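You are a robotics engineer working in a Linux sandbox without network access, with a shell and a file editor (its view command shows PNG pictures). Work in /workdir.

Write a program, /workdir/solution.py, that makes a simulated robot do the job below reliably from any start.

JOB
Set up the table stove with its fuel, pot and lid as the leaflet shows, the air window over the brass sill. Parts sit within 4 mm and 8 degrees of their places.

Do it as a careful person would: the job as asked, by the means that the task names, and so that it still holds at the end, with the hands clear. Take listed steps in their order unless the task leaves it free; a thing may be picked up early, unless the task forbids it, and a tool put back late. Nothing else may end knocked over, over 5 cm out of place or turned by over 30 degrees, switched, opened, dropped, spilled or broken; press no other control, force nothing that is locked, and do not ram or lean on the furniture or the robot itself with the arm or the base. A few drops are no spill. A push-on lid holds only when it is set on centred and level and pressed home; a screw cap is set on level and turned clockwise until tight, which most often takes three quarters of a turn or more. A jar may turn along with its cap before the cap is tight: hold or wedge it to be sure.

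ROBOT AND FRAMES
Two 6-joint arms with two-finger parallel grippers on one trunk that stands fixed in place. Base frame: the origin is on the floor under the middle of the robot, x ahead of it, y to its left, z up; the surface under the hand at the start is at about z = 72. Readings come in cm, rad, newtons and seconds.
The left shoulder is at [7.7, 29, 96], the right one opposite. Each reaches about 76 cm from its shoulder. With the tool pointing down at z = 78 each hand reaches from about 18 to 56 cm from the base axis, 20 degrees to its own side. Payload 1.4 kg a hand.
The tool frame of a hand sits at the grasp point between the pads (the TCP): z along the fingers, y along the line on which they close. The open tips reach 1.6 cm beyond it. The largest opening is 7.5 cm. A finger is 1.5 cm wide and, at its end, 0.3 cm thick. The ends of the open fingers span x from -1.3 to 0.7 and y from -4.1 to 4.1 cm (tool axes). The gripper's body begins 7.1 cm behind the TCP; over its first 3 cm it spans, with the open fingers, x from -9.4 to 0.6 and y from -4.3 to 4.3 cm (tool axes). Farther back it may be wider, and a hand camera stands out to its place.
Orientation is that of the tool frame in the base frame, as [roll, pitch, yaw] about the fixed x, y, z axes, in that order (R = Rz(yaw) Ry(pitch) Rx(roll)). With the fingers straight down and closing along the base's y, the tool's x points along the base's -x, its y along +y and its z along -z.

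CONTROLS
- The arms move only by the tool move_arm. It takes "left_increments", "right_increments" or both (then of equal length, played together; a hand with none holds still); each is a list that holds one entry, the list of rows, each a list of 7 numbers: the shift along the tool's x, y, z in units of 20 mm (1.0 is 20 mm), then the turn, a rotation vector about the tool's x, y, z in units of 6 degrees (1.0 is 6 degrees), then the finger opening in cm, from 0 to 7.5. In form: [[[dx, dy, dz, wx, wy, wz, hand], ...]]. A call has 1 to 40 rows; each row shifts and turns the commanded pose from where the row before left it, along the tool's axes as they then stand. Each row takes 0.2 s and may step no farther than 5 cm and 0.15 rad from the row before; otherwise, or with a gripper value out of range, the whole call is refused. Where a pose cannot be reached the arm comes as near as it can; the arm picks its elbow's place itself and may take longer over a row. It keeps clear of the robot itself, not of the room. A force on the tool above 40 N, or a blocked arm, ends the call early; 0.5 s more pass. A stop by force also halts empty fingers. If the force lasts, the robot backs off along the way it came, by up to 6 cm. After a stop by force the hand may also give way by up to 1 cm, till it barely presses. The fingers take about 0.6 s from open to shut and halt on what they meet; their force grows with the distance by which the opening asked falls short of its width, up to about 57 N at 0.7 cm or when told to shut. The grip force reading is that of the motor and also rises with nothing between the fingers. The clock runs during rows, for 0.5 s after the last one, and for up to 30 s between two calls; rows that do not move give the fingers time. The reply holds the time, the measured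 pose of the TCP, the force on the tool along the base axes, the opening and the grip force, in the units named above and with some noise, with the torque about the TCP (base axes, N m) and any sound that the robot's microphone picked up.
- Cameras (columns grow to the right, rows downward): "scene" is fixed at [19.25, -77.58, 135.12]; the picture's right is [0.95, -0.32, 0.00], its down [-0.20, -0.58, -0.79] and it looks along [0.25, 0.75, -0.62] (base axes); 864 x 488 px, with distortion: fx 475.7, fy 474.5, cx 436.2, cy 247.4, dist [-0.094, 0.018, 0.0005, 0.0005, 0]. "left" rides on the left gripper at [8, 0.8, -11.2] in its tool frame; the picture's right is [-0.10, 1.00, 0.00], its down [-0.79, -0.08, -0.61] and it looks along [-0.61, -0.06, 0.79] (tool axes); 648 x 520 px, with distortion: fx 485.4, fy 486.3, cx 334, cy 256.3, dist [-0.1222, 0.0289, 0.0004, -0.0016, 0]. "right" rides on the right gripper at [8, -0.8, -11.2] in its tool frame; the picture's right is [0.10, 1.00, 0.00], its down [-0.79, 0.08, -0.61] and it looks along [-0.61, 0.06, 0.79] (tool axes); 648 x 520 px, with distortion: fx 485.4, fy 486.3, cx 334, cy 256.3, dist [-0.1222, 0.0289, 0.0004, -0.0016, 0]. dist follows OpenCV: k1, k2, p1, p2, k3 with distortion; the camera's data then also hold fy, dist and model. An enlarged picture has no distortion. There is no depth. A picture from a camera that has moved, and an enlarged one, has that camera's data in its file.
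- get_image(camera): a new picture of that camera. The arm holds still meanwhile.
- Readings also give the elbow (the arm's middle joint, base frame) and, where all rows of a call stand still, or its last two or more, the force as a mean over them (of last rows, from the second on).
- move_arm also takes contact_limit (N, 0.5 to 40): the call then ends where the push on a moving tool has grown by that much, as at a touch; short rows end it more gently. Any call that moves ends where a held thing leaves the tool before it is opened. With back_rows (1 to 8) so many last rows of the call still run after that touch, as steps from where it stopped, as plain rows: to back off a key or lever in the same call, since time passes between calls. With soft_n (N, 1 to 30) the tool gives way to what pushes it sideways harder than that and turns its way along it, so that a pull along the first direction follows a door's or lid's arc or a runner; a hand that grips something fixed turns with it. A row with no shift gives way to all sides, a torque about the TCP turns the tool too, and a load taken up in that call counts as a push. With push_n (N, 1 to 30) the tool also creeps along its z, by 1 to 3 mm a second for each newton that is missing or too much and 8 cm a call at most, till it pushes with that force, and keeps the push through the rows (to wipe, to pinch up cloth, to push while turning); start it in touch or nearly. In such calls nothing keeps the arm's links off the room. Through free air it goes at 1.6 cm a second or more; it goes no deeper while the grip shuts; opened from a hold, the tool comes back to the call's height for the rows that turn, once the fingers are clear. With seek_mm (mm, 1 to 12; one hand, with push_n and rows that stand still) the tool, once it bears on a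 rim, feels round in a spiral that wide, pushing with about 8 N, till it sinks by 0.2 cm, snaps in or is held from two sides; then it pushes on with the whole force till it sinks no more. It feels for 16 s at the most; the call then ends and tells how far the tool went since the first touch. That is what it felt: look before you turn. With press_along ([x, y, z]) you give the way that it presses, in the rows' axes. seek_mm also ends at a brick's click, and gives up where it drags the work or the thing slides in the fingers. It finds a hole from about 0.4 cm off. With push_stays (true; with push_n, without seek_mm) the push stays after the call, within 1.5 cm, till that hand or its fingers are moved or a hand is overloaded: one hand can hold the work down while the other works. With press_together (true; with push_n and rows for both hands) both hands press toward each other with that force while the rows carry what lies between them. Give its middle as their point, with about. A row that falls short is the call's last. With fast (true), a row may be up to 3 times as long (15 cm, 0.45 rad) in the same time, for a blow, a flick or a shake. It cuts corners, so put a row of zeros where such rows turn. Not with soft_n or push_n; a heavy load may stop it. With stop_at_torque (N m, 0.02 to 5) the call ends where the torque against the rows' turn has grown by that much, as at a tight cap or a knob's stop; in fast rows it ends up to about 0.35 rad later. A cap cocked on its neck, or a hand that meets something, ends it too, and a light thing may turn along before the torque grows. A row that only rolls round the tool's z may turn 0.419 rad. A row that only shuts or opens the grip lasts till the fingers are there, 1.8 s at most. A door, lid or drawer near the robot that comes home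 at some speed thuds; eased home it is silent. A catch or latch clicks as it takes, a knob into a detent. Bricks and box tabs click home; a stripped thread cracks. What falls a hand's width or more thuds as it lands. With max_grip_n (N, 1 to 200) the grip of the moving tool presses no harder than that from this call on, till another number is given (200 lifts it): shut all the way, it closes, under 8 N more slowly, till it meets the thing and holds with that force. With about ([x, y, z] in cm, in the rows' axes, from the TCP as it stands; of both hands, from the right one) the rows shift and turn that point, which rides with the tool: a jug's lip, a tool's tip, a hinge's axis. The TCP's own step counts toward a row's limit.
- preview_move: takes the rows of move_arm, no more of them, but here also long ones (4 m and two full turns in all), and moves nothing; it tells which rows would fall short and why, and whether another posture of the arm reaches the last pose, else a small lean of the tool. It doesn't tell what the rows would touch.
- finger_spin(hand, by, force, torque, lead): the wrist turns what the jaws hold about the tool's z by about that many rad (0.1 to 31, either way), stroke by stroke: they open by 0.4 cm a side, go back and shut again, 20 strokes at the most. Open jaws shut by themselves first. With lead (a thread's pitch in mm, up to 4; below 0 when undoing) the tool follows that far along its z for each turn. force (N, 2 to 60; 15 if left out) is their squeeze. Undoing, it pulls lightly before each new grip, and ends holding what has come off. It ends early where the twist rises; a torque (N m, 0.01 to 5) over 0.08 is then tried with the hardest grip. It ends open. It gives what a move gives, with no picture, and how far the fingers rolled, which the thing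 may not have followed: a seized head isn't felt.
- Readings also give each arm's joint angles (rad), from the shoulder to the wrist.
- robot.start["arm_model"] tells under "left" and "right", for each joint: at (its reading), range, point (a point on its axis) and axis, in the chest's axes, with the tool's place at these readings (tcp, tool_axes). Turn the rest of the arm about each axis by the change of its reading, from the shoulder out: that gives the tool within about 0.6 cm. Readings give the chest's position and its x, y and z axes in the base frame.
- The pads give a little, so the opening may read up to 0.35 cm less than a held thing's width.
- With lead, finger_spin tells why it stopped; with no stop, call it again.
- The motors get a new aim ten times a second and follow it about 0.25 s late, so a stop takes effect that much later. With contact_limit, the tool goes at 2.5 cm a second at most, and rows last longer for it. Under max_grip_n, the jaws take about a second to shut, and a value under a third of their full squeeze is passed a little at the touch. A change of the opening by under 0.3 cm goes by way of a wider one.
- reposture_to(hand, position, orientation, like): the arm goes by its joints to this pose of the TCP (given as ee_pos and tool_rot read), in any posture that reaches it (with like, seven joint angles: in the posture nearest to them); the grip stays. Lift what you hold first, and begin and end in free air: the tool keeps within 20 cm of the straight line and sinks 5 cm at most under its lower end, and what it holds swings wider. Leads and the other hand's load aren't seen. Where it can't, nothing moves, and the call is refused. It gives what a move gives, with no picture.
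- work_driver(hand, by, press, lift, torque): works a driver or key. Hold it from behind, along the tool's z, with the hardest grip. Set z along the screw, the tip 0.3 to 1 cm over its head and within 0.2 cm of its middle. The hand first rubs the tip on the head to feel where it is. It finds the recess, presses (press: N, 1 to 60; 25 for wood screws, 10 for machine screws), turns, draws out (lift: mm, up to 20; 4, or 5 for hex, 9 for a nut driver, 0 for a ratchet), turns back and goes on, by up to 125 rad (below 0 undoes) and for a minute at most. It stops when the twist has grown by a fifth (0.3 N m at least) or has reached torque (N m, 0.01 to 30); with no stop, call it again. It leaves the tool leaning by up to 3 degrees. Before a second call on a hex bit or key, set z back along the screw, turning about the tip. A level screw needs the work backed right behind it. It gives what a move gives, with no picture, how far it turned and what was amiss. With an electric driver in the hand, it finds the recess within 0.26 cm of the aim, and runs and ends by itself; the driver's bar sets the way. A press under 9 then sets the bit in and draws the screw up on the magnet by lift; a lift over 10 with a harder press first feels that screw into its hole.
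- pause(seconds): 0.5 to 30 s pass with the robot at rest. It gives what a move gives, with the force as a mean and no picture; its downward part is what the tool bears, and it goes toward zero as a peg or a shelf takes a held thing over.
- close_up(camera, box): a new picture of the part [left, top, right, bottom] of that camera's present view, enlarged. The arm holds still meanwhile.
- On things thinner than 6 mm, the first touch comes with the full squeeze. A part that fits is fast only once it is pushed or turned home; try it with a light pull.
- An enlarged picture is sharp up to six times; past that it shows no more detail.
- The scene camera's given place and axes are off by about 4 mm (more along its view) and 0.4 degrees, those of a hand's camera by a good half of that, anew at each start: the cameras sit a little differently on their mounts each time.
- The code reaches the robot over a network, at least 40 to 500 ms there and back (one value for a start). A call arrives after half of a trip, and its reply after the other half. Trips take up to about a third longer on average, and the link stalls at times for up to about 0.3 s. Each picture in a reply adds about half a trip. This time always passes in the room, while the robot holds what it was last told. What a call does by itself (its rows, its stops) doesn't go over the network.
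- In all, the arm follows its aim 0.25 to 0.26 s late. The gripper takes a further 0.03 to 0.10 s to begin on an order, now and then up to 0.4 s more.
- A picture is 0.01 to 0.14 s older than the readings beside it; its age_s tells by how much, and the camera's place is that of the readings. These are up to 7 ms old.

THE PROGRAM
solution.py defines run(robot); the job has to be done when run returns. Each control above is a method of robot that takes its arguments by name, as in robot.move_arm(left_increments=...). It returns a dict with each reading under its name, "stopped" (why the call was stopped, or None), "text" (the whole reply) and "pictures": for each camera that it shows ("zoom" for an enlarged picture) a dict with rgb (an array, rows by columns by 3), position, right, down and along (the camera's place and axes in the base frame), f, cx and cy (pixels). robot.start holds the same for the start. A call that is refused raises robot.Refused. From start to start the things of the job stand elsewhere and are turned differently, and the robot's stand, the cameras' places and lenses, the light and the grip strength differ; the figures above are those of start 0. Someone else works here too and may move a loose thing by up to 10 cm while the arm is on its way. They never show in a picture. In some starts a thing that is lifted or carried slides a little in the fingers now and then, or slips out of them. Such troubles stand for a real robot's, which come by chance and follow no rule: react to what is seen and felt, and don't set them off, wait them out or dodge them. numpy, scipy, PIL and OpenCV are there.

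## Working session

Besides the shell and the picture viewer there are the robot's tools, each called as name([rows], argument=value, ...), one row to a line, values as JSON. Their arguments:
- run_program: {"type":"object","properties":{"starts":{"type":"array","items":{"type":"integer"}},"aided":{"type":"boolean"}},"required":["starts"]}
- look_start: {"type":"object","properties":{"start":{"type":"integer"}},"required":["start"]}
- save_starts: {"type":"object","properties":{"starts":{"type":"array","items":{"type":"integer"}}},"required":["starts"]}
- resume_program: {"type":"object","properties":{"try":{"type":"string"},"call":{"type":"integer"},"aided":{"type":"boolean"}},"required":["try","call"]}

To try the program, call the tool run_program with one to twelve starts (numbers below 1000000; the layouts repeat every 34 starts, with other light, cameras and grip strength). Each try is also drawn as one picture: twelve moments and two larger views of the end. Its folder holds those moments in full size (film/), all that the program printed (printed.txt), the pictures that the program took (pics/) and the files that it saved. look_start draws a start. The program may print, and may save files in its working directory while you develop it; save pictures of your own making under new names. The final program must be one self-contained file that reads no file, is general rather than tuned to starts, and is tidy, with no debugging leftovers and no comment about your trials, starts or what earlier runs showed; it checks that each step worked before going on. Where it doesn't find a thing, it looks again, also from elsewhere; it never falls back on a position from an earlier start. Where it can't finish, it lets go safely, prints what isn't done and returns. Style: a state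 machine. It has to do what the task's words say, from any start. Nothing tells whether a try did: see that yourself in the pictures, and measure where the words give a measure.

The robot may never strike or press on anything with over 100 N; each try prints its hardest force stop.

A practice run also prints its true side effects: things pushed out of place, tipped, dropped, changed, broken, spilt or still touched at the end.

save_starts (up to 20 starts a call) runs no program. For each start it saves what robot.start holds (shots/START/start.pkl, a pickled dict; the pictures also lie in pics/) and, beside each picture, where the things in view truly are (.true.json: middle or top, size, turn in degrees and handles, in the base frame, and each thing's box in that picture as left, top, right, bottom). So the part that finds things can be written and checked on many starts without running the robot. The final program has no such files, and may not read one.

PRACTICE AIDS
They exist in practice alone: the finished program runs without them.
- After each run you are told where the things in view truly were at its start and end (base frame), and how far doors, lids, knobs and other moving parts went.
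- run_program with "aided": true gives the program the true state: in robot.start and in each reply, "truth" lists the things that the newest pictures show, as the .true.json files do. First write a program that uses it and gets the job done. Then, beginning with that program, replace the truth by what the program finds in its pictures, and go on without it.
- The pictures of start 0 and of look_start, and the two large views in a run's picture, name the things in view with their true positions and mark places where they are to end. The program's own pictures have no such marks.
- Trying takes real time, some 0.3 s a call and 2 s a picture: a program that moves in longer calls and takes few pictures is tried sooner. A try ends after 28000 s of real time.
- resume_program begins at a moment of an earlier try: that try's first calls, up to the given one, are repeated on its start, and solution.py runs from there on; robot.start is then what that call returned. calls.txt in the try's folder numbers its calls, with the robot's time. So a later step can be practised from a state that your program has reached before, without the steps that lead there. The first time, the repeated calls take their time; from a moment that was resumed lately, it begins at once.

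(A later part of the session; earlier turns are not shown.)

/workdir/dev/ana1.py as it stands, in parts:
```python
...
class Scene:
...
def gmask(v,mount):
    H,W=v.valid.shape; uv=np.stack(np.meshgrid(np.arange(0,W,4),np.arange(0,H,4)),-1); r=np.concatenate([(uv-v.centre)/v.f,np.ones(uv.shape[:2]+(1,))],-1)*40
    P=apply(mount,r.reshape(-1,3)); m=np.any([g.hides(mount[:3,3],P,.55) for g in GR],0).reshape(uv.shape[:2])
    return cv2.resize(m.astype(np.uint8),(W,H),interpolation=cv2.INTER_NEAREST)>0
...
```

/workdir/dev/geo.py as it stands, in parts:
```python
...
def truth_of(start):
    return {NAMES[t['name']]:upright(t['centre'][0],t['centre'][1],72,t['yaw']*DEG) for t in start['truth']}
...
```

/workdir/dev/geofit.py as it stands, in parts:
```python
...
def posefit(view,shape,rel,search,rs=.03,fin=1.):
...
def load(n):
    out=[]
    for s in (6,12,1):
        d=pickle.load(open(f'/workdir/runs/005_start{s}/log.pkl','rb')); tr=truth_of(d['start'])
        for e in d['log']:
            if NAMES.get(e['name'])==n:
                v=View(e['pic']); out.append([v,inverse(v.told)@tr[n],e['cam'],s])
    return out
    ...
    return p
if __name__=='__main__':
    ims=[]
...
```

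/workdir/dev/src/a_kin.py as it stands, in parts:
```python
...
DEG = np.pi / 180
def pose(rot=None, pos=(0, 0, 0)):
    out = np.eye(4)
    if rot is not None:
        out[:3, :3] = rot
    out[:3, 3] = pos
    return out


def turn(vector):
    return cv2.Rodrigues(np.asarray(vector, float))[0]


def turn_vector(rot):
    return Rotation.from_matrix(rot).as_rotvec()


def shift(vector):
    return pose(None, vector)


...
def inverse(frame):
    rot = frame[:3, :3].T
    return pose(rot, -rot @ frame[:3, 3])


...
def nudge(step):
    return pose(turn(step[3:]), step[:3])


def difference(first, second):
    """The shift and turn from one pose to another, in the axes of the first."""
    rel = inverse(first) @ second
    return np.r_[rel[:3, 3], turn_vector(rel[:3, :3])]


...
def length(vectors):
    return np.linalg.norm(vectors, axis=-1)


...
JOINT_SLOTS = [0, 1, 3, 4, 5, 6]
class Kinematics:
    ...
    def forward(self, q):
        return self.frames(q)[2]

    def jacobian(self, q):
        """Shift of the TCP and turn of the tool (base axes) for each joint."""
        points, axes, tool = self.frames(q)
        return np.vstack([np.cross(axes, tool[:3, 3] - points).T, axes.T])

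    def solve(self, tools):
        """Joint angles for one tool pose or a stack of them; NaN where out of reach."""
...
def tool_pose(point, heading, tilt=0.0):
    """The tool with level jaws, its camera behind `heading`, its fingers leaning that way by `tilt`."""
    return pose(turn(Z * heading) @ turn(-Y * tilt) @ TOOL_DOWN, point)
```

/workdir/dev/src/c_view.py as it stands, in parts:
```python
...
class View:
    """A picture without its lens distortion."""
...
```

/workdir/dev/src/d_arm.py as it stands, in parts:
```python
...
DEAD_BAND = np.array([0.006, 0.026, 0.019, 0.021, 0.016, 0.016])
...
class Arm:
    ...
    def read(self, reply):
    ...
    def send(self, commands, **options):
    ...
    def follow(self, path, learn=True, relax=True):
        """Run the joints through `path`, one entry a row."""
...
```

run_program(starts=[1], aided=true)

```text
start 1: the program ran to its end; ended at 193 s after 125 calls; force stops 0; side effects: none; picture: runs/006_start1/film.png
truly, at the start (base frame, cm): slate stove base middle [54.3, -4.7, 74.3], turned -90.0 degrees; round ash pan middle [37.2, 17.3, 72.9], turned -59.0 degrees; brass fire cup middle [35.7, 27.4, 73.5], turned 92.0 degrees; blue fuel tablet middle [53.0, 33.8, 73.2], turned 114.0 degrees; clay stove middle [53.3, 15.9, 76.1], turned -108.0 degrees; iron cross trivet middle [34.3, -4.4, 72.8], turned -45.0 degrees; black stew pot middle [55.5, -24.6, 74.9], turned -89.0 degrees; wooden pot lid middle [37.4, -31.3, 73.9], turned -103.0 degrees
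truly, at the end (base frame, cm): slate stove base middle [54.3, -4.7, 74.3], turned -90.0 degrees; round ash pan middle [37.2, 17.3, 72.9], turned -59.0 degrees; brass fire cup middle [35.7, 27.4, 73.5], turned 92.0 degrees; blue fuel tablet middle [53.0, 33.8, 73.2], turned 114.0 degrees; clay stove middle [53.3, 15.9, 76.1], turned -108.0 degrees; iron cross trivet middle [34.3, -4.4, 72.8], turned -45.0 degrees; black stew pot middle [55.5, -24.6, 74.9], turned -89.0 degrees; wooden pot lid middle [37.4, -31.3, 73.9], turned -103.0 degrees; leaflet middle [74.8, -7.6, 85.3], turned -89.0 degrees
[ 0.2  0.6 -0.2]
[-1.8 -3.3 -4.3  6.6  3.3 -4.1] [-1.3  8.9 -5.1  3.2  3.3 -1.2] [-0.2  1.3  2.9]
[ 1.3  6.3 -3.7 14.6  2.1  2.4] [  1.6   5.8 -13.9   0.2   1.5   5.6] [-1.9 -1.9 -0.7]
[ -2.5  -1.2 -15.8  -2.2  -5.6  -2.8] [ -1.7   4.9 -13.5  10.7   3.2  -2.6] [-0.7  1.3 -1.1]
[ 0.4  4.2  6.4  2.2 -2.   1.4] [-0.5 -3.5 16.4 -7.9  0.7  2.6] [1.1 0.9 2.4]
[ 1.7  2.7 -1.4  9.7  1.5 -1.3] [ 2.6  7.7  0.8 -1.5  0.4 -0.3] [ 1.  -0.8  3.8]
[ -0.1 -11.4   0.4 -10.   -2.   -1.8] [-1.5 -1.8 23.3 -7.5  1.  -2.3] [2.3 2.4 4.9]
[ -0.1  10.8 -12.8  10.1   4.5   4. ] [ -0.8  -0.5 -25.2  15.6  -1.4   0.3] [-1.8 -0.8 -6.5]
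[ 1.6 -4.8 -2.1 -2.6 -0.7 -0. ] [ 0.2 -1.7 10.2 -6.5 -2.7 -0.7] [ 0.7 -0.2  1.7]
[ 2.1  1.8  8.3  5.6 -2.7 -4.6] [ 2.3  6.2 -2.3  1.2 -0.7  6.4] [ 1.  -1.2  2.3]
[ -1.7 -13.8   2.3 -13.7   2.6   2.8] [-3.   4.4 -5.9  1.5  0.6 -6.9] [-1.4  1.4  0.6]
band [ 6.2 40.   5.7 14.3 19.2 15.6] [ -0.1  -2.4 -11.1   4.3   1.8   0.6]
fine [0.5 0.6 3.7] [-0.6 -0.5 -5. ] [-1.6 -0.7 -3.4]
fine [0.6 0.4 4. ] [ 1.2 -0.1  2.4] [-2.7 -1.6 -4.2]
fine [2.2 1.6 1.1] [0.5 1.6 0.6] [-1.3 -0.7  0.7]
fine [0.6 1.  3.3] [-2.8 -1.1 -2.5] [-1.9 -0.2 -2.8]
fine [2.8 0.8 3.6] [1.5 0.2 0.4] [-1.2 -0.9  1. ]
fine [ 1.1 -0.1  2.4] [ 0.6  0.1 -4.6] [-0.7 -0.1 -1.8]
fine [3.3 2.9 5.1] [0.8 0.  1.7] [-1.9 -0.8 -3.4]
fine [-2.1 -1.1 -5.2] [1.2 0.5 4.9] [0.7 0.1 4.1]
fine [2.7 0.4 2.5] [-0.2  0.1 -0.7] [ 0.2 -0.8 -0.8]
fine [-0.7  0.  -1.9] [0.9 0.  2.1] [-1.6  0.  -3.7]
fine [0.3 0.1 0.4] [-1.1 -0.6 -2.7] [-0.6 -0.3 -2.2]
fine [-1.2 -1.1  1. ] [-1.  -0.   1.5] [-0.4 -0.5  0.8]
vert 3 [1.3 1.5 1.2]
vert 0 [-1.9 -1.1 -1.9]
vert 3 [ 0.4 -0.3 -0.3]
vert 0 [-0.1 -0.  -1.6]
vert 3 [-0.2 -0.1 -1.8]
vert 0 [1.4 0.7 0.9]
vert 3 [-1.  -1.2 -1.8]
vert 0 [ 0.4 -0.1  0.6]
t: 183.3
left_ee_pos: [25.99, 36.1, 99.0]
left_tool_rot: [3.14, 0.105, -2.943]
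left_ft_force: [0.0, 0.5, 0.2]
left_torque: [-0.03, 0.01, 0.03]
left_width: 7.49
left_grasp_force: 0.0
left_joint angles: [-0.284, -0.169, 0.0, 1.927, 1.279, 1.564, -0.084]
left_elbow: [3.71, 29.29, 122.01]
right_ee_pos: [49.25, -6.43, 87.02]
right_tool_rot: [3.141, 0.157, -2.66]
right_ft_force: [-6.1, -3.6, -1.2]
right_torque: [0.01, -0.06, 0.01]
right_width: 7.49
right_grasp_force: 0.1
right_joint angles: [0.497, 1.035, 0.0, 0.7, 1.251, 1.574, 0.016]
right_elbow: [27.7, -18.2, 109.5]
chest position: [0.0, -0.01, 96.0]
chest axes: [[1.0, 0.0, 0.0], [0.0, 1.0, 0.0], [0.0, 0.0, 1.0]]
[-1.   0.1 -1.  -0.  -0.1  0. ]
vert 3 [4.1 2.2 8.3]
vert 0 [-1.7 -0.4 -1.6]
```

```bash
cd /workdir; cat > dev/ana4.py <<'E'
exec(open('/workdir/dev/ana1.py').read().split("if __name__")[0])
d=pickle.load(open('/workdir/runs/006_start1/log.pkl','rb')); tr=truth_of(d['start']); B=tr['base']
k=Kinematics(d['start']['arm_model']['right'],d['start']['chest position'])
sc=Scene({n:inverse(B)@T for n,T in tr.items()}); fix=None; out=[]
M=pose(turn([-0.5335,-0.4836,1.4158]),[7.9945,-0.7862,-11.0169])
for e in d['log']:
    v=View(e['pic']); v.valid=v.valid&~gmask(v,M)
    C=v.told@(fix if fix is not None else np.eye(4))
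    rel,q=posefit(v,sc,inverse(C)@B,60 if fix is None else 9,.1); rel,q=posefit(v,sc,rel,0,.1,.7); rel,q=posefit(v,sc,rel,0,.1,.7)
    C=B@inverse(rel); fix=inverse(v.told)@C
    T=v.told@inverse(M); Tt=C@inverse(M)
    out.append((e['tag'],e['way'],np.r_[(Tt[:3,3]-T[:3,3])*10,turn_vector(Tt[:3,:3]@T[:3,:3].T)*1e3],(k.solve(Tt)-k.solve(T))*1e3,(k.solve(T)-e['q'])*1e3,q))
np.set_printoptions(precision=1)
for tag in('lead','relax'):
    o=[x for x in out if x[0]==tag]; W=np.array([x[1] for x in o]); D=np.array([x[2] for x in o]); Q=np.array([x[3] for x in o])
    A=np.c_[W,np.ones(len(W))]; x=np.linalg.lstsq(A,D,rcond=None)[0]; print(tag,'std',D.std(0),'res',(D-A@x).std(0),'creep',np.std([x[4] for x in o],0), np.mean([x[5] for x in o]))
    print(np.linalg.lstsq(A,Q,rcond=None)[0][:6])
print(np.array([out[i+1][2]-out[i][2] for i in range(0,len(out),2)]).std(0))
E
python3 dev/ana4.py
cat > dev/explore4.py <<'E'
import pickle
def line(a,q,step=.07):
    n=int(np.abs(q-a.q).max()/step)+1
    return [a.q+(q-a.q)*(i+1)/n for i in range(n)]
def run(robot):
    np.set_printoptions(precision=1,suppress=True,linewidth=200)
    rng=np.random.default_rng(1)
    arms={s:Arm(robot,s) for s in ('left','right')}; log=[]
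    arms['left'].follow(line(arms['left'],arms['left'].kin.solve(tool_pose([26,36,99],0.2,0.1))))
    a=arms['right']; T=tool_pose([52,-4,86],.5,.35); q0=a.kin.solve(T); a.follow(line(a,q0),learn=False)
    def s(c,tag):
        a.send(c); log.append((tag,a.reply['t'],c[-1]-q0,a.q-q0,np.array(a.reply['right_joint angles'])[JOINT_SLOTS]-q0,a.tool[:3,3]-T[:3,3]))
    D=DEAD_BAND
    for f in list(np.arange(0,2.01,.2))+[2]*5+list(np.arange(2,-2.01,-.2))+[-2]*5+list(np.arange(-2,0.01,.4)): s([q0+f*D],'stair')
    for f in (3,-3,3,-3):
        for i in range(4): s([q0+f*D],'step')
    for amp in (1.6,2.2):
      for hold in (1,2):
        for i in range(4):
            s([q0+rng.choice([-3,3],6)*D],'away')
            s([q0+D*amp*(1-k/14)*(-1)**k for k in range(12) for _ in range(hold)]+[q0],f'dither{amp}_{hold}')
    pickle.dump(log,open('log.pkl','wb'))
E
cat dev/src/a_kin.py dev/src/d_arm.py dev/explore4.py > solution.py
```

```text
Traceback (most recent call last):
  File "/workdir/dev/ana4.py", line 1, in <module>
    exec(open('/workdir/dev/ana1.py').read().split("if __name__")[0])
    ~~~~^^^^^^^^^^^^^^^^^^^^^^^^^^^^^^^^^^^^^^^^^^^^^^^^^^^^^^^^^^^^^
  File "<string>", line 1
    exec(open('/workdir/dev/geofit.py').read().split("
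                                                     ^
SyntaxError: unterminated string literal (detected at line 1)
```

run_program(starts=[1,3])

```text
start 1: the program ran to its end; ended at 176 s after 98 calls; force stops 0; side effects: none; picture: runs/007_start1/film.png
truly, at the start (base frame, cm): slate stove base middle [54.3, -4.7, 74.3], turned -90.0 degrees; round ash pan middle [37.2, 17.3, 72.9], turned -59.0 degrees; brass fire cup middle [35.7, 27.4, 73.5], turned 92.0 degrees; blue fuel tablet middle [53.0, 33.8, 73.2], turned 114.0 degrees; clay stove middle [53.3, 15.9, 76.1], turned -108.0 degrees; iron cross trivet middle [34.3, -4.4, 72.8], turned -45.0 degrees; black stew pot middle [55.5, -24.6, 74.9], turned -89.0 degrees; wooden pot lid middle [37.4, -31.3, 73.9], turned -103.0 degrees
truly, at the end (base frame, cm): slate stove base middle [54.3, -4.7, 74.3], turned -90.0 degrees; round ash pan middle [37.2, 17.3, 72.9], turned -59.0 degrees; brass fire cup middle [35.7, 27.4, 73.5], turned 92.0 degrees; blue fuel tablet middle [53.0, 33.8, 73.2], turned 114.0 degrees; clay stove middle [53.3, 15.9, 76.1], turned -108.0 degrees; iron cross trivet middle [34.3, -4.4, 72.8], turned -45.0 degrees; black stew pot middle [55.5, -24.6, 74.9], turned -89.0 degrees; wooden pot lid middle [37.4, -31.3, 73.9], turned -103.0 degrees; leaflet middle [74.8, -7.6, 85.3], turned -89.0 degrees

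start 3: the program ran to its end; ended at 177 s after 98 calls; force stops 0; side effects: none; picture: runs/007_start3/film.png
truly, at the start (base frame, cm): slate stove base middle [42.0, -6.0, 74.3], turned -90.0 degrees; round ash pan middle [23.2, 8.1, 72.9], turned 49.0 degrees; brass fire cup middle [51.0, 10.2, 73.5], turned 119.0 degrees; blue fuel tablet middle [22.7, 23.0, 73.2], turned 161.0 degrees; clay stove middle [39.4, 20.8, 76.1], turned -97.0 degrees; iron cross trivet middle [24.7, -10.7, 72.8], turned 177.0 degrees; black stew pot middle [47.0, -25.0, 74.9], turned 76.0 degrees; wooden pot lid middle [26.1, -31.9, 73.9], turned -17.0 degrees; leaflet middle [70.7, -7.5, 85.3], turned -98.0 degrees
truly, at the end (base frame, cm): slate stove base middle [42.0, -6.0, 74.3], turned -90.0 degrees; round ash pan middle [23.2, 8.1, 72.9], turned 49.0 degrees; brass fire cup middle [51.0, 10.2, 73.5], turned 119.0 degrees; blue fuel tablet middle [22.7, 23.0, 73.2], turned 161.0 degrees; clay stove middle [39.4, 20.8, 76.1], turned -97.0 degrees; iron cross trivet middle [24.7, -10.7, 72.8], turned 177.0 degrees; black stew pot middle [47.0, -25.0, 74.9], turned 76.0 degrees; wooden pot lid middle [26.1, -31.9, 73.9], turned -17.0 degrees; leaflet middle [70.7, -7.5, 85.3], turned -98.0 degrees
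```

```bash
cd /workdir; python3 - <<'E'
import re
g=open('dev/geofit.py').read(); open('dev/geolib.py','w').write(g[:g.index("if __name__")])
a=open('dev/ana1.py').read(); a=a[a.index('\n')+1:a.index("if __name__=='__main__'")]
open('dev/analib.py','w').write("exec(open('/workdir/dev/geolib.py').read())\n"+a)
s=open('dev/ana4.py').read(); open('dev/ana4.py','w').write("exec(open('/workdir/dev/analib.py').read())\n"+s[s.index('\n')+1:])
E
python3 dev/ana4.py
cat > dev/plot.py <<'E'
import numpy as np, cv2
def plot(series,w=420,h=260,title='',xy=False):
    im=np.full((h,w,3),255,np.uint8); cols=[(200,0,0),(0,0,220),(0,150,0),(0,150,200),(150,0,150)]
    S=[np.asarray(s) if xy else np.c_[np.arange(len(s)),s] for s in series]; A=np.vstack(S); lo,hi=A.min(0),A.max(0)+1e-9
    f=lambda p:np.c_[10+(p[:,0]-lo[0])/(hi[0]-lo[0])*(w-20),h-10-(p[:,1]-lo[1])/(hi[1]-lo[1])*(h-30)].astype(np.int32)
    cv2.polylines(im,[f(np.array([[lo[0],0],[hi[0],0]]))],False,(200,200,200))
    for s,c in zip(S,cols):
        cv2.polylines(im,[f(s)],False,c,1,cv2.LINE_AA)
        for p in f(s): cv2.circle(im,tuple(map(int,p)),2,c,-1)
    cv2.putText(im,f'{title} [{lo[1]:.1f},{hi[1]:.1f}]',(8,14),0,.45,(0,0,0)); return im
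E
python3 - <<'E'
import pickle,sys; sys.path.insert(0,'/workdir/dev')
from plot import *
np.set_printoptions(precision=1,suppress=True,linewidth=200)
L=pickle.load(open('/workdir/runs/007_start1/log.pkl','rb'))
S=[l for l in L if l[0] in('stair','step')]
ims=[plot([[l[2][j]*1e3 for l in S],[l[3][j]*1e3 for l in S],[(l[2][j]-l[3][j])*1e3 for l in S]],title=f'J{j+1}') for j in range(6)]
cv2.imwrite('/workdir/dev/m.png',np.vstack([np.hstack(ims[:3]),np.hstack(ims[3:])]))
for s in (1,3):
  L=pickle.load(open(f'/workdir/runs/007_start{s}/log.pkl','rb'))
  for tag in sorted({l[0] for l in L if l[0].startswith('dith')}):
    Q=np.array([np.r_[l[3]*1e3,l[5]*10] for l in L if l[0]==tag]); print(s,tag,Q.mean(0),Q.std(0))
E
```

```text
lead std [0.8 1.5 0.8 2.3 2.3 2.9] res [0.1 0.1 0.1 0.4 0.3 0.2] creep [0.4 1.4 2.6 1.6 0.8 0.8] 0.524578438137656
[[-3.2 -0.7  1.6 -0.8  0.2 -0.1]
 [-0.3 -1.2 -1.2  0.7  0.1  0.1]
 [-0.1 -0.6  0.8 -0.8 -0.  -0.1]
 [ 0.1  1.2 -2.2  0.5  0.1  0.3]
 [-0.1 -0.6  1.2 -0.4 -2.5 -0. ]
 [ 0.1  0.1 -0.2  0.1 -0.1 -1.5]]
relax std [0.3 0.6 0.2 0.7 0.4 1.3] res [0.1 0.1 0.1 0.6 0.3 0.4] creep [0.2 2.5 4.7 2.9 0.6 0.7] 0.5222082066777275
[[-1.4 -1.1  2.1 -1.3 -0.2 -0.1]
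 [ 0.   0.8 -1.5  1.   0.2  0.4]
 [-0.1 -0.   0.4 -0.3 -0.2 -0.3]
 [ 0.   1.2 -2.8  1.7  0.2  0.2]
 [ 0.  -1.3  2.5 -1.4 -0.4 -0. ]
 [ 0.1  0.9 -2.   1.2  0.1  0.2]]
[0.5 1.  0.8 2.3 2.4 1.9]
1 dither1.6_1 [-0.6  6.   5.2  2.1  1.8 -0.8 -1.8 -1.8 -4.7] [2.8 4.5 6.  4.4 4.3 4.4 0.8 1.4 3.4]
1 dither1.6_2 [ 0.9  0.2  3.   4.  -2.6 -2.5 -1.9 -0.2 -1.1] [0.6 3.2 7.9 2.1 0.5 1.7 1.3 1.1 2.4]
1 dither2.2_1 [ 2.5 -1.9  2.9  6.8 -0.2 -2.4 -2.5  0.  -0.1] [0.5 3.4 3.1 3.1 2.5 2.6 0.5 0.3 1.4]
1 dither2.2_2 [ 4.5  3.1 -6.6  7.7  0.   0.9 -1.6  1.9  0. ] [0.7 2.3 7.7 3.9 0.6 1.5 1.1 0.7 2.9]
3 dither1.6_1 [-1.9  3.1  4.7  2.3  3.6 -0.2 -1.  -2.4 -3. ] [2.4 3.3 4.1 6.6 6.8 4.  1.1 0.9 2.1]
3 dither1.6_2 [-0.7 -0.1  0.7  3.4 -1.5 -1.7 -0.7 -0.7 -0.3] [1.4 2.2 6.4 2.5 0.5 2.  0.7 0.8 1.1]
3 dither2.2_1 [ 1.4 -1.2  3.7  5.5 -0.1 -3.  -2.2 -0.5 -0.7] [1.5 1.1 3.4 3.3 2.  1.5 0.8 0.7 0.5]
3 dither2.2_2 [ 3.7  6.1  0.1  6.9  3.   1.1 -2.7  0.2 -3.4] [1.1 3.5 7.  3.3 2.5 2.2 1.6 0.6 1.8]
```

View /workdir/dev/m.png

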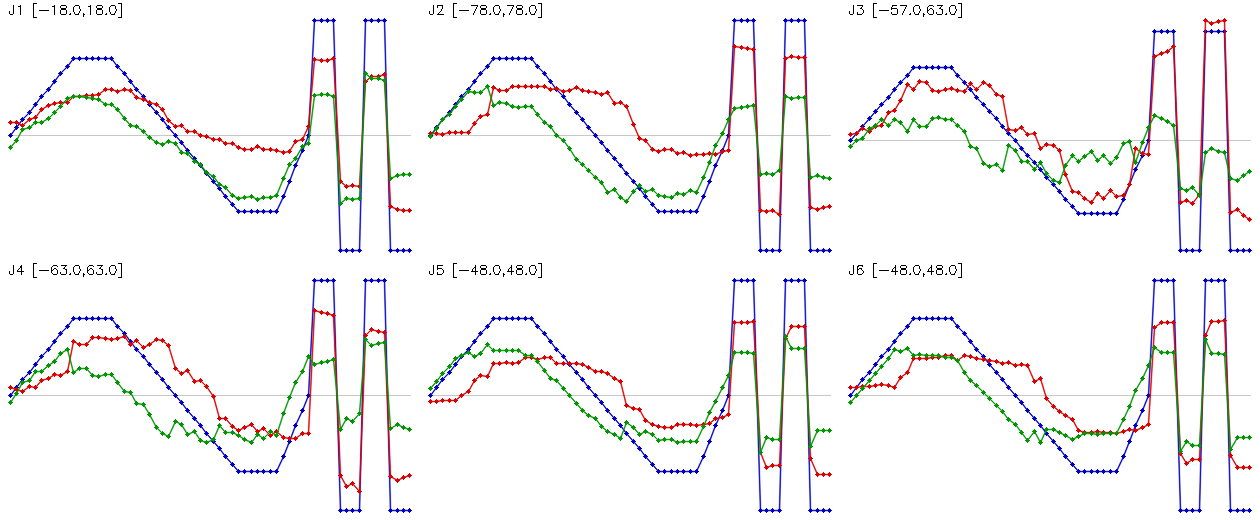

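```bash
cd /workdir; cat > dev/src/d_arm.py <<'E'

# --------------------------------------------------------------------------------------
# One arm: moves in joint space, with the friction and the load's sag led ahead
# --------------------------------------------------------------------------------------

STIFFNESS = np.array([80.0, 80.0, 80.0, 10.0, 10.0, 10.0])
DEAD_BAND = np.array([0.009, 0.027, 0.02, 0.022, 0.019, 0.016])
WIND_UP = np.array([0.45, 0.05, 0.05, 0.045, 0.13, 0.09])
OPEN = 7.5


class Interrupted(Exception):
    """A move ended before its last row."""


class Arm:
    def __init__(self, robot, side):
        self.robot, self.side = robot, side
        self.kin = Kinematics(robot.start["arm_model"][side], robot.start["chest position"])
        self.band, self.bias = DEAD_BAND.copy(), np.zeros(6)
        self.opening, self.mass = OPEN, 0.0
        self.command = self.motor_angles(robot.start)
        self.read(robot.start)

    def motor_angles(self, reply):
        """The joint readings, sharpened by the finer reading of the TCP."""
        q = np.array(reply[self.side + "_joint angles"])[JOINT_SLOTS]
        tool, lever = self.kin.forward(q), self.kin.jacobian(q)[:3]
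        gain = lever.T @ np.linalg.inv(lever @ lever.T + np.eye(3) * (0.012 / 0.0006) ** 2)
        return q + gain @ (reply[self.side + "_ee_pos"] - tool[:3, 3])

    def read(self, reply):
        self.motors = self.motor_angles(reply)
        self.q = self.motors - WIND_UP * np.clip(self.command - self.motors, -1.5 * DEAD_BAND, 1.5 * DEAD_BAND)
        self.width = reply[self.side + "_width"]
        self.reply = reply

    def rest(self, q):
        """The command under which the joints bear no friction at q."""
        return q + self.bias + self.kin.jacobian(q)[2] * 0.0981 * self.mass / STIFFNESS

    def send(self, commands, **options):
        rows, aim = [], self.kin.forward(self.command)
        for command in commands:
            goal = self.kin.forward(command)
            step = difference(aim, goal)
            count = int(max(length(step[:3]) / 4.5, length(step[3:]) / 0.14)) + 1
            for left in range(count, 0, -1):
                step = difference(aim, goal) / left
                aim = aim @ nudge(step)
                rows.append([*(step[:3] / 2), *(step[3:] / (6 * DEG)), self.opening])
        self.command = commands[-1]
        for first in range(0, len(rows), 40):
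            reply = self.robot.move_arm(**{self.side + "_increments": [rows[first:first + 40]]}, **options)
            self.read(reply)
            if reply["stopped"]:
                raise Interrupted(reply["stopped"])

    def follow(self, path, relax=True, hold=3):
        """Run the joints through `path`, one entry a row, and learn from how far they miss its end."""
        at, way, commands = self.q.copy(), np.zeros(6), []
        turned_at = at.copy()
        for q in path:
            moves = np.abs(q - at) > 0.0005
            new_way = np.where(moves, np.sign(q - at), way)
            if (new_way != way)[1:4].any() or not commands:
                commands.append(self.rest(at) + new_way * self.band * 0.9)
            turned_at = np.where(new_way != way, at, turned_at)
            at, way = np.where(moves, q, at), new_way
            commands.append(self.rest(at) + way * self.band)
        self.send(commands + commands[-1:] * hold + [self.rest(at)] * relax)
        self.miss = at - self.q
        return way * (np.abs(at - turned_at) > 0.012)

    def learn(self, way, rate=0.2):
        miss = np.clip(self.miss, -0.015, 0.015) * np.abs(way)
        self.band = np.clip(self.band + rate * miss * way, 0.4 * DEAD_BAND, 2.0 * DEAD_BAND)
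        self.bias += rate * miss
E
cat > dev/explore5.py <<'E'
def line(a,q,step=.07):
    n=int(np.abs(q-a.q).max()/step)+1
    return [a.q+(q-a.q)*(i+1)/n for i in range(n)]
def run(robot):
    np.set_printoptions(precision=1,suppress=True,linewidth=200)
    arms={s:Arm(robot,s) for s in ('left','right')}
    arms['left'].follow(line(arms['left'],arms['left'].kin.solve(tool_pose([26,36,99],0.2,0.1))))
    a=arms['right']
    for T in (tool_pose([52,-4,86],.5,.35),tool_pose([40,-4,84],.9,.15)):
        q0=a.kin.solve(T); a.learn(a.follow(line(a,q0)))
        for n,leadin,H in ((5,.015,1.5),(10,.015,1.5),(5,0,1.5),(3,.015,1.0)):
            up=a.kin.solve(shift([0,0,H])@T); d=up-q0
            d=np.where(np.abs(d)<leadin,np.where(d<0,-1,1)*leadin,d); d[0]*=.6
            E=[];M=[]
            for i in range(5):
                a.follow(line(a,q0+d,.02),relax=False,hold=1)
                w=a.follow([q0+d*(1-(k+1)/n) for k in range(n)])
                E.append((a.kin.forward(a.q)[:3,3]-T[:3,3])*10); M.append(a.miss*1e3)
            print(n,leadin,H,np.mean(E,0),np.std(E,0),'|',np.mean(M,0),np.std(M,0),np.sign(d))
E
cat dev/src/a_kin.py dev/src/d_arm.py dev/explore5.py > solution.py
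```

```text
(no output)
```

run_program(starts=[1,3])

```text
start 1: the program ran to its end; ended at 196 s after 83 calls; force stops 0; side effects: none; picture: runs/008_start1/film.png
truly, at the start (base frame, cm): slate stove base middle [54.3, -4.7, 74.3], turned -90.0 degrees; round ash pan middle [37.2, 17.3, 72.9], turned -59.0 degrees; brass fire cup middle [35.7, 27.4, 73.5], turned 92.0 degrees; blue fuel tablet middle [53.0, 33.8, 73.2], turned 114.0 degrees; clay stove middle [53.3, 15.9, 76.1], turned -108.0 degrees; iron cross trivet middle [34.3, -4.4, 72.8], turned -45.0 degrees; black stew pot middle [55.5, -24.6, 74.9], turned -89.0 degrees; wooden pot lid middle [37.4, -31.3, 73.9], turned -103.0 degrees
truly, at the end (base frame, cm): slate stove base middle [54.3, -4.7, 74.3], turned -90.0 degrees; round ash pan middle [37.2, 17.3, 72.9], turned -59.0 degrees; brass fire cup middle [35.7, 27.4, 73.5], turned 92.0 degrees; blue fuel tablet middle [53.0, 33.8, 73.2], turned 114.0 degrees; clay stove middle [53.3, 15.9, 76.1], turned -108.0 degrees; iron cross trivet middle [34.3, -4.4, 72.8], turned -45.0 degrees; black stew pot middle [55.5, -24.6, 74.9], turned -89.0 degrees; wooden pot lid middle [37.4, -31.3, 73.9], turned -103.0 degrees; leaflet middle [74.8, -7.6, 85.3], turned -89.0 degrees
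5 0.015 1.5 [-2.4 -0.2 -2.7] [1.  0.6 1.3] | [ -1.8   1.  -11.4   2.4  -0.2  -2.2] [0.8 1.5 6.5 3.6 0.1 1.2] [ 1. -1. -1.  1.  1.  1.]
10 0.015 1.5 [-2.3  0.3 -2.2] [0.5 0.3 0.2] | [-2.  -0.2 -7.2 -0.1  1.8 -1.3] [0.6 2.  3.5 2.9 1.  1.1] [ 1. -1. -1.  1.  1.  1.]
5 0 1.5 [-1.7 -0.3 -2.2] [0.9 0.2 0.8] | [-1.1 -2.4 -2.9 -2.8  0.1 -0. ] [0.7 0.1 2.7 3.  0.2 0. ] [ 0. -1. -1.  1.  0.  0.]
3 0.015 1.0 [-1.8  0.3 -1.9] [0.5 1.1 0.9] | [-2.3 -2.2 -2.4 -2.4 -0.4 -1.3] [1.6 2.1 6.3 3.3 2.1 2.9] [ 1. -1. -1.  1.  1.  1.]
5 0.015 1.5 [-1.2  0.5 -1.5] [0.3 0.5 0.3] | [-3.2 -4.6  1.6 -2.4 -2.4 -3.9] [1.1 1.3 2.9 2.1 2.3 2.8] [ 1. -1. -1.  1.  1.  1.]
10 0.015 1.5 [-1.  -0.3 -3. ] [0.3 0.4 1.1] | [-1.5 -8.7  2.2 -2.4 -2.2 -4.4] [1.3 2.1 2.4 2.8 1.7 0.8] [ 1. -1. -1.  1.  1.  1.]
5 0 1.5 [-0.1  0.  -2.6] [0.4 0.2 0.2] | [ -0.2 -11.7   9.3  -6.5   0.1  -0.2] [0.4 1.9 3.  3.6 0.2 0.3] [ 0. -1. -1.  1.  0.  0.]
3 0.015 1.0 [ 0.5 -0.6 -3.3] [1.1 0.4 0.9] | [  0.9 -16.1  13.8  -9.8  -2.2   0.2] [1.6 1.1 3.2 1.9 1.6 2.4] [ 1. -1. -1.  1.  1.  1.]

start 3: the program ran to its end; ended at 194 s after 83 calls; force stops 0; side effects: none; picture: runs/008_start3/film.png
truly, at the start (base frame, cm): slate stove base middle [42.0, -6.0, 74.3], turned -90.0 degrees; round ash pan middle [23.2, 8.1, 72.9], turned 49.0 degrees; brass fire cup middle [51.0, 10.2, 73.5], turned 119.0 degrees; blue fuel tablet middle [22.7, 23.0, 73.2], turned 161.0 degrees; clay stove middle [39.4, 20.8, 76.1], turned -97.0 degrees; iron cross trivet middle [24.7, -10.7, 72.8], turned 177.0 degrees; black stew pot middle [47.0, -25.0, 74.9], turned 76.0 degrees; wooden pot lid middle [26.1, -31.9, 73.9], turned -17.0 degrees; leaflet middle [70.7, -7.5, 85.3], turned -98.0 degrees
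truly, at the end (base frame, cm): slate stove base middle [42.0, -6.0, 74.3], turned -90.0 degrees; round ash pan middle [23.2, 8.1, 72.9], turned 49.0 degrees; brass fire cup middle [51.0, 10.2, 73.5], turned 119.0 degrees; blue fuel tablet middle [22.7, 23.0, 73.2], turned 161.0 degrees; clay stove middle [39.4, 20.8, 76.1], turned -97.0 degrees; iron cross trivet middle [24.7, -10.7, 72.8], turned 177.0 degrees; black stew pot middle [47.0, -25.0, 74.9], turned 76.0 degrees; wooden pot lid middle [26.1, -31.9, 73.9], turned -17.0 degrees; leaflet middle [70.7, -7.5, 85.3], turned -98.0 degrees
5 0.015 1.5 [-1.4  1.2 -0.5] [0.8 0.5 0.5] | [-4.5 -1.5  1.5 -3.5 -4.4 -2.4] [0.7 1.8 2.4 3.2 1.2 1.3] [ 1. -1. -1.  1.  1.  1.]
10 0.015 1.5 [-1.4  1.6 -0.9] [0.7 0.6 1.1] | [-5.  -4.4  5.2 -5.4 -4.  -2.7] [0.6 1.8 5.1 5.3 0.8 0.5] [ 1. -1. -1.  1.  1.  1.]
5 0 1.5 [-0.9  1.4 -1.5] [0.4 0.7 0.9] | [ -3.1  -9.8  13.4 -10.4   0.8   1.7] [1.6 1.4 4.7 3.5 1.1 0.9] [ 0. -1. -1.  1.  0.  0.]
3 0.015 1.0 [-1.4  2.3 -0.7] [0.7 0.3 1.1] | [ -5.5  -8.6  14.4 -12.   -1.5  -0.7] [1.  2.7 6.1 3.5 2.6 1.9] [ 1. -1. -1.  1.  1.  1.]
5 0.015 1.5 [-2.   0.6 -1.5] [0.5 0.8 0.8] | [-3.9 -4.9  1.8 -4.9  0.6  0.5] [1.5 2.2 3.4 2.6 1.1 2.1] [ 1. -1. -1.  1.  1.  1.]
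10 0.015 1.5 [-1.6  0.7 -2.6] [0.4 0.5 0.7] | [-4.2 -7.5  2.  -2.2 -2.  -1.4] [0.9 2.1 2.8 2.  2.3 2.5] [ 1. -1. -1.  1.  1.  1.]
5 0 1.5 [-1.3 -0.5 -3.2] [0.3 0.3 0.1] | [-1.  -8.8  1.5 -3.3 -0.2 -0. ] [0.8 2.1 3.2 3.  0.2 0.1] [ 0. -1. -1.  1.  0.  0.]
3 0.015 1.0 [-2.1  0.9 -3.5] [0.5 0.3 0.8] | [ -3.2 -10.4   2.9  -3.1   2.6  -5.3] [1.  2.4 5.  4.2 1.9 1.8] [ 1. -1. -1.  1.  1.  1.]
```

```bash
cd /workdir; ls; ls dev dev/src; wc -l dev/src/*.py dev/*.py; cat dev/src/a_kin.py
```

```text
dev
pics
runs
shots
solution.py
start0
dev:
ana1.py
ana2.py
ana3.py
ana4.py
analib.py
cam0.pkl
cam3.pkl
cam6.pkl
dims_new.json
explore2.py
explore3.py
explore4.py
explore5.py
explore_body.py
geo.py
geofit.py
geolib.py
k0.py
m.png
m2.png
plot.py
simple.py
src
t_kin.py

dev/src:
a_kin.py
b_shape.py
c_view.py
d_arm.py
  146 dev/src/a_kin.py
  168 dev/src/b_shape.py
   68 dev/src/c_view.py
   78 dev/src/d_arm.py
   37 dev/ana1.py
   27 dev/ana2.py
   20 dev/ana3.py
   18 dev/ana4.py
   21 dev/analib.py
   39 dev/explore2.py
   41 dev/explore3.py
   22 dev/explore4.py
   19 dev/explore5.py
   51 dev/explore_body.py
   36 dev/geo.py
   96 dev/geofit.py
   84 dev/geolib.py
   23 dev/k0.py
   10 dev/plot.py
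   27 dev/simple.py
   13 dev/t_kin.py
 1044 total
import numpy as np
import cv2
from scipy.spatial.transform import Rotation

# --------------------------------------------------------------------------------------
# Poses (4 x 4 matrices, cm and rad)
# --------------------------------------------------------------------------------------

X, Y, Z = np.eye(3)
DEG = np.pi / 180


def pose(rot=None, pos=(0, 0, 0)):
    out = np.eye(4)
    if rot is not None:
        out[:3, :3] = rot
    out[:3, 3] = pos
    return out


def turn(vector):
    return cv2.Rodrigues(np.asarray(vector, float))[0]


def turn_vector(rot):
    return Rotation.from_matrix(rot).as_rotvec()


def shift(vector):
    return pose(None, vector)


def upright(x, y, z, yaw):
    return pose(turn(Z * yaw), (x, y, z))


def inverse(frame):
    rot = frame[:3, :3].T
    return pose(rot, -rot @ frame[:3, 3])


def apply(frame, points):
    return np.asarray(points) @ frame[:3, :3].T + frame[:3, 3]


def nudge(step):
    return pose(turn(step[3:]), step[:3])


def difference(first, second):
    """The shift and turn from one pose to another, in the axes of the first."""
    rel = inverse(first) @ second
    return np.r_[rel[:3, 3], turn_vector(rel[:3, :3])]


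def yaw_of(frame):
    return np.arctan2(frame[1, 0] - frame[0, 1], frame[0, 0] + frame[1, 1])


def lean_of(frame):
    return np.arccos(np.clip(frame[2, 2], -1, 1))


def wrap(angle, period=2 * np.pi):
    return (angle + period / 2) % period - period / 2


def unit(vectors):
    return vectors / (np.linalg.norm(vectors, axis=-1, keepdims=True) + 1e-12)


def length(vectors):
    return np.linalg.norm(vectors, axis=-1)


# --------------------------------------------------------------------------------------
# Arm kinematics. Joints: base yaw, shoulder, elbow, wrist pitch, wrist swing, roll
# --------------------------------------------------------------------------------------

SHOULDER_OUT, UPPER_ARM, FOREARM, WRIST_DROP = 2.0, 26.4, np.array([24.5, 6.0]), 7.4
TCP_FROM_WRIST = np.array([4.4, 0.0, 16.63])
TOOL_DOWN = np.diag([-1.0, 1.0, -1.0])
JOINT_SLOTS = [0, 1, 3, 4, 5, 6]


class Kinematics:
    def __init__(self, model, chest):
        self.origin = np.array([*model["point"][0][:2], model["point"][1][2]]) + np.round(chest, 1)
        self.sign = np.sign(model["axis"][0][2])
        self.limits = np.array(model["range"])[JOINT_SLOTS]

    def frames(self, q):
        """Points on the six joint axes, their directions, and the tool's pose."""
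        base = turn(Z * self.sign * q[0])
        shoulder = self.origin + base @ X * SHOULDER_OUT
        elbow = shoulder + base @ turn(Y * q[1]) @ Z * UPPER_ARM
        knuckle = elbow + base @ turn(Y * (q[1] + q[2] - np.pi / 2)) @ [FOREARM[0], 0, FOREARM[1]]
        pitched = base @ turn(Y * (q[1] + q[2] + q[3] - np.pi))
        wrist = knuckle - pitched @ Z * WRIST_DROP
        swung = pitched @ turn(-X * self.sign * (q[4] - np.pi / 2))
        rot = swung @ turn(-Z * self.sign * q[5]) @ TOOL_DOWN
        points = np.array([self.origin, shoulder, elbow, knuckle, wrist, wrist])
        axes = np.array([Z * self.sign, base @ Y, base @ Y, base @ Y,
                         -self.sign * pitched @ X, -self.sign * swung @ Z])
        return points, axes, pose(rot, wrist + rot @ TCP_FROM_WRIST)

    def forward(self, q):
        return self.frames(q)[2]

    def jacobian(self, q):
        """Shift of the TCP and turn of the tool (base axes) for each joint."""
        points, axes, tool = self.frames(q)
        return np.vstack([np.cross(axes, tool[:3, 3] - points).T, axes.T])

    def solve(self, tools):
        """Joint angles for one tool pose or a stack of them; NaN where out of reach."""
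        rot = tools[..., :3, :3] @ TOOL_DOWN
        wrist = tools[..., :3, 3] - tools[..., :3, :3] @ TCP_FROM_WRIST - self.origin
        yaw = np.arctan2(wrist[..., 1], wrist[..., 0])
        cos, sin = np.cos(yaw)[..., None], np.sin(yaw)[..., None]
        outward = cos * rot[..., 0, :] + sin * rot[..., 1, :]
        sideways = cos * rot[..., 1, :] - sin * rot[..., 0, :]
        pitch = np.arctan2(outward[..., 2], rot[..., 2, 2])
        swing = -np.arcsin(np.clip(sideways[..., 2], -1, 1))
        roll = np.arctan2(sideways[..., 0], sideways[..., 1])
        out = length(wrist[..., :2]) - SHOULDER_OUT + WRIST_DROP * np.sin(pitch)
        up = wrist[..., 2] + WRIST_DROP * np.cos(pitch)
        forearm = length(FOREARM)
        with np.errstate(invalid="ignore"):
            bend = np.arccos((out ** 2 + up ** 2 - UPPER_ARM ** 2 - forearm ** 2) / (2 * UPPER_ARM * forearm))
        shoulder = np.arctan2(out, up) - np.arctan2(forearm * np.sin(bend), UPPER_ARM + forearm * np.cos(bend))
        elbow = bend + np.arctan2(FOREARM[1], FOREARM[0])
        return np.stack([self.sign * yaw, shoulder, elbow, pitch + np.pi - shoulder - elbow,
                         np.pi / 2 - self.sign * swing, -self.sign * roll], axis=-1)

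    def margin(self, q):
        """How far (rad) the joints stay from their ends and the elbow from being straight."""
        low = self.limits[:, 0].copy()
        low[2] = 0.45
        room = np.minimum(q - low, self.limits[:, 1] - q).min(axis=-1)
        return np.where(np.isnan(room), -1.0, room)


def tool_pose(point, heading, tilt=0.0):
    """The tool with level jaws, its camera behind `heading`, its fingers leaning that way by `tilt`."""
    return pose(turn(Z * heading) @ turn(-Y * tilt) @ TOOL_DOWN, point)
```

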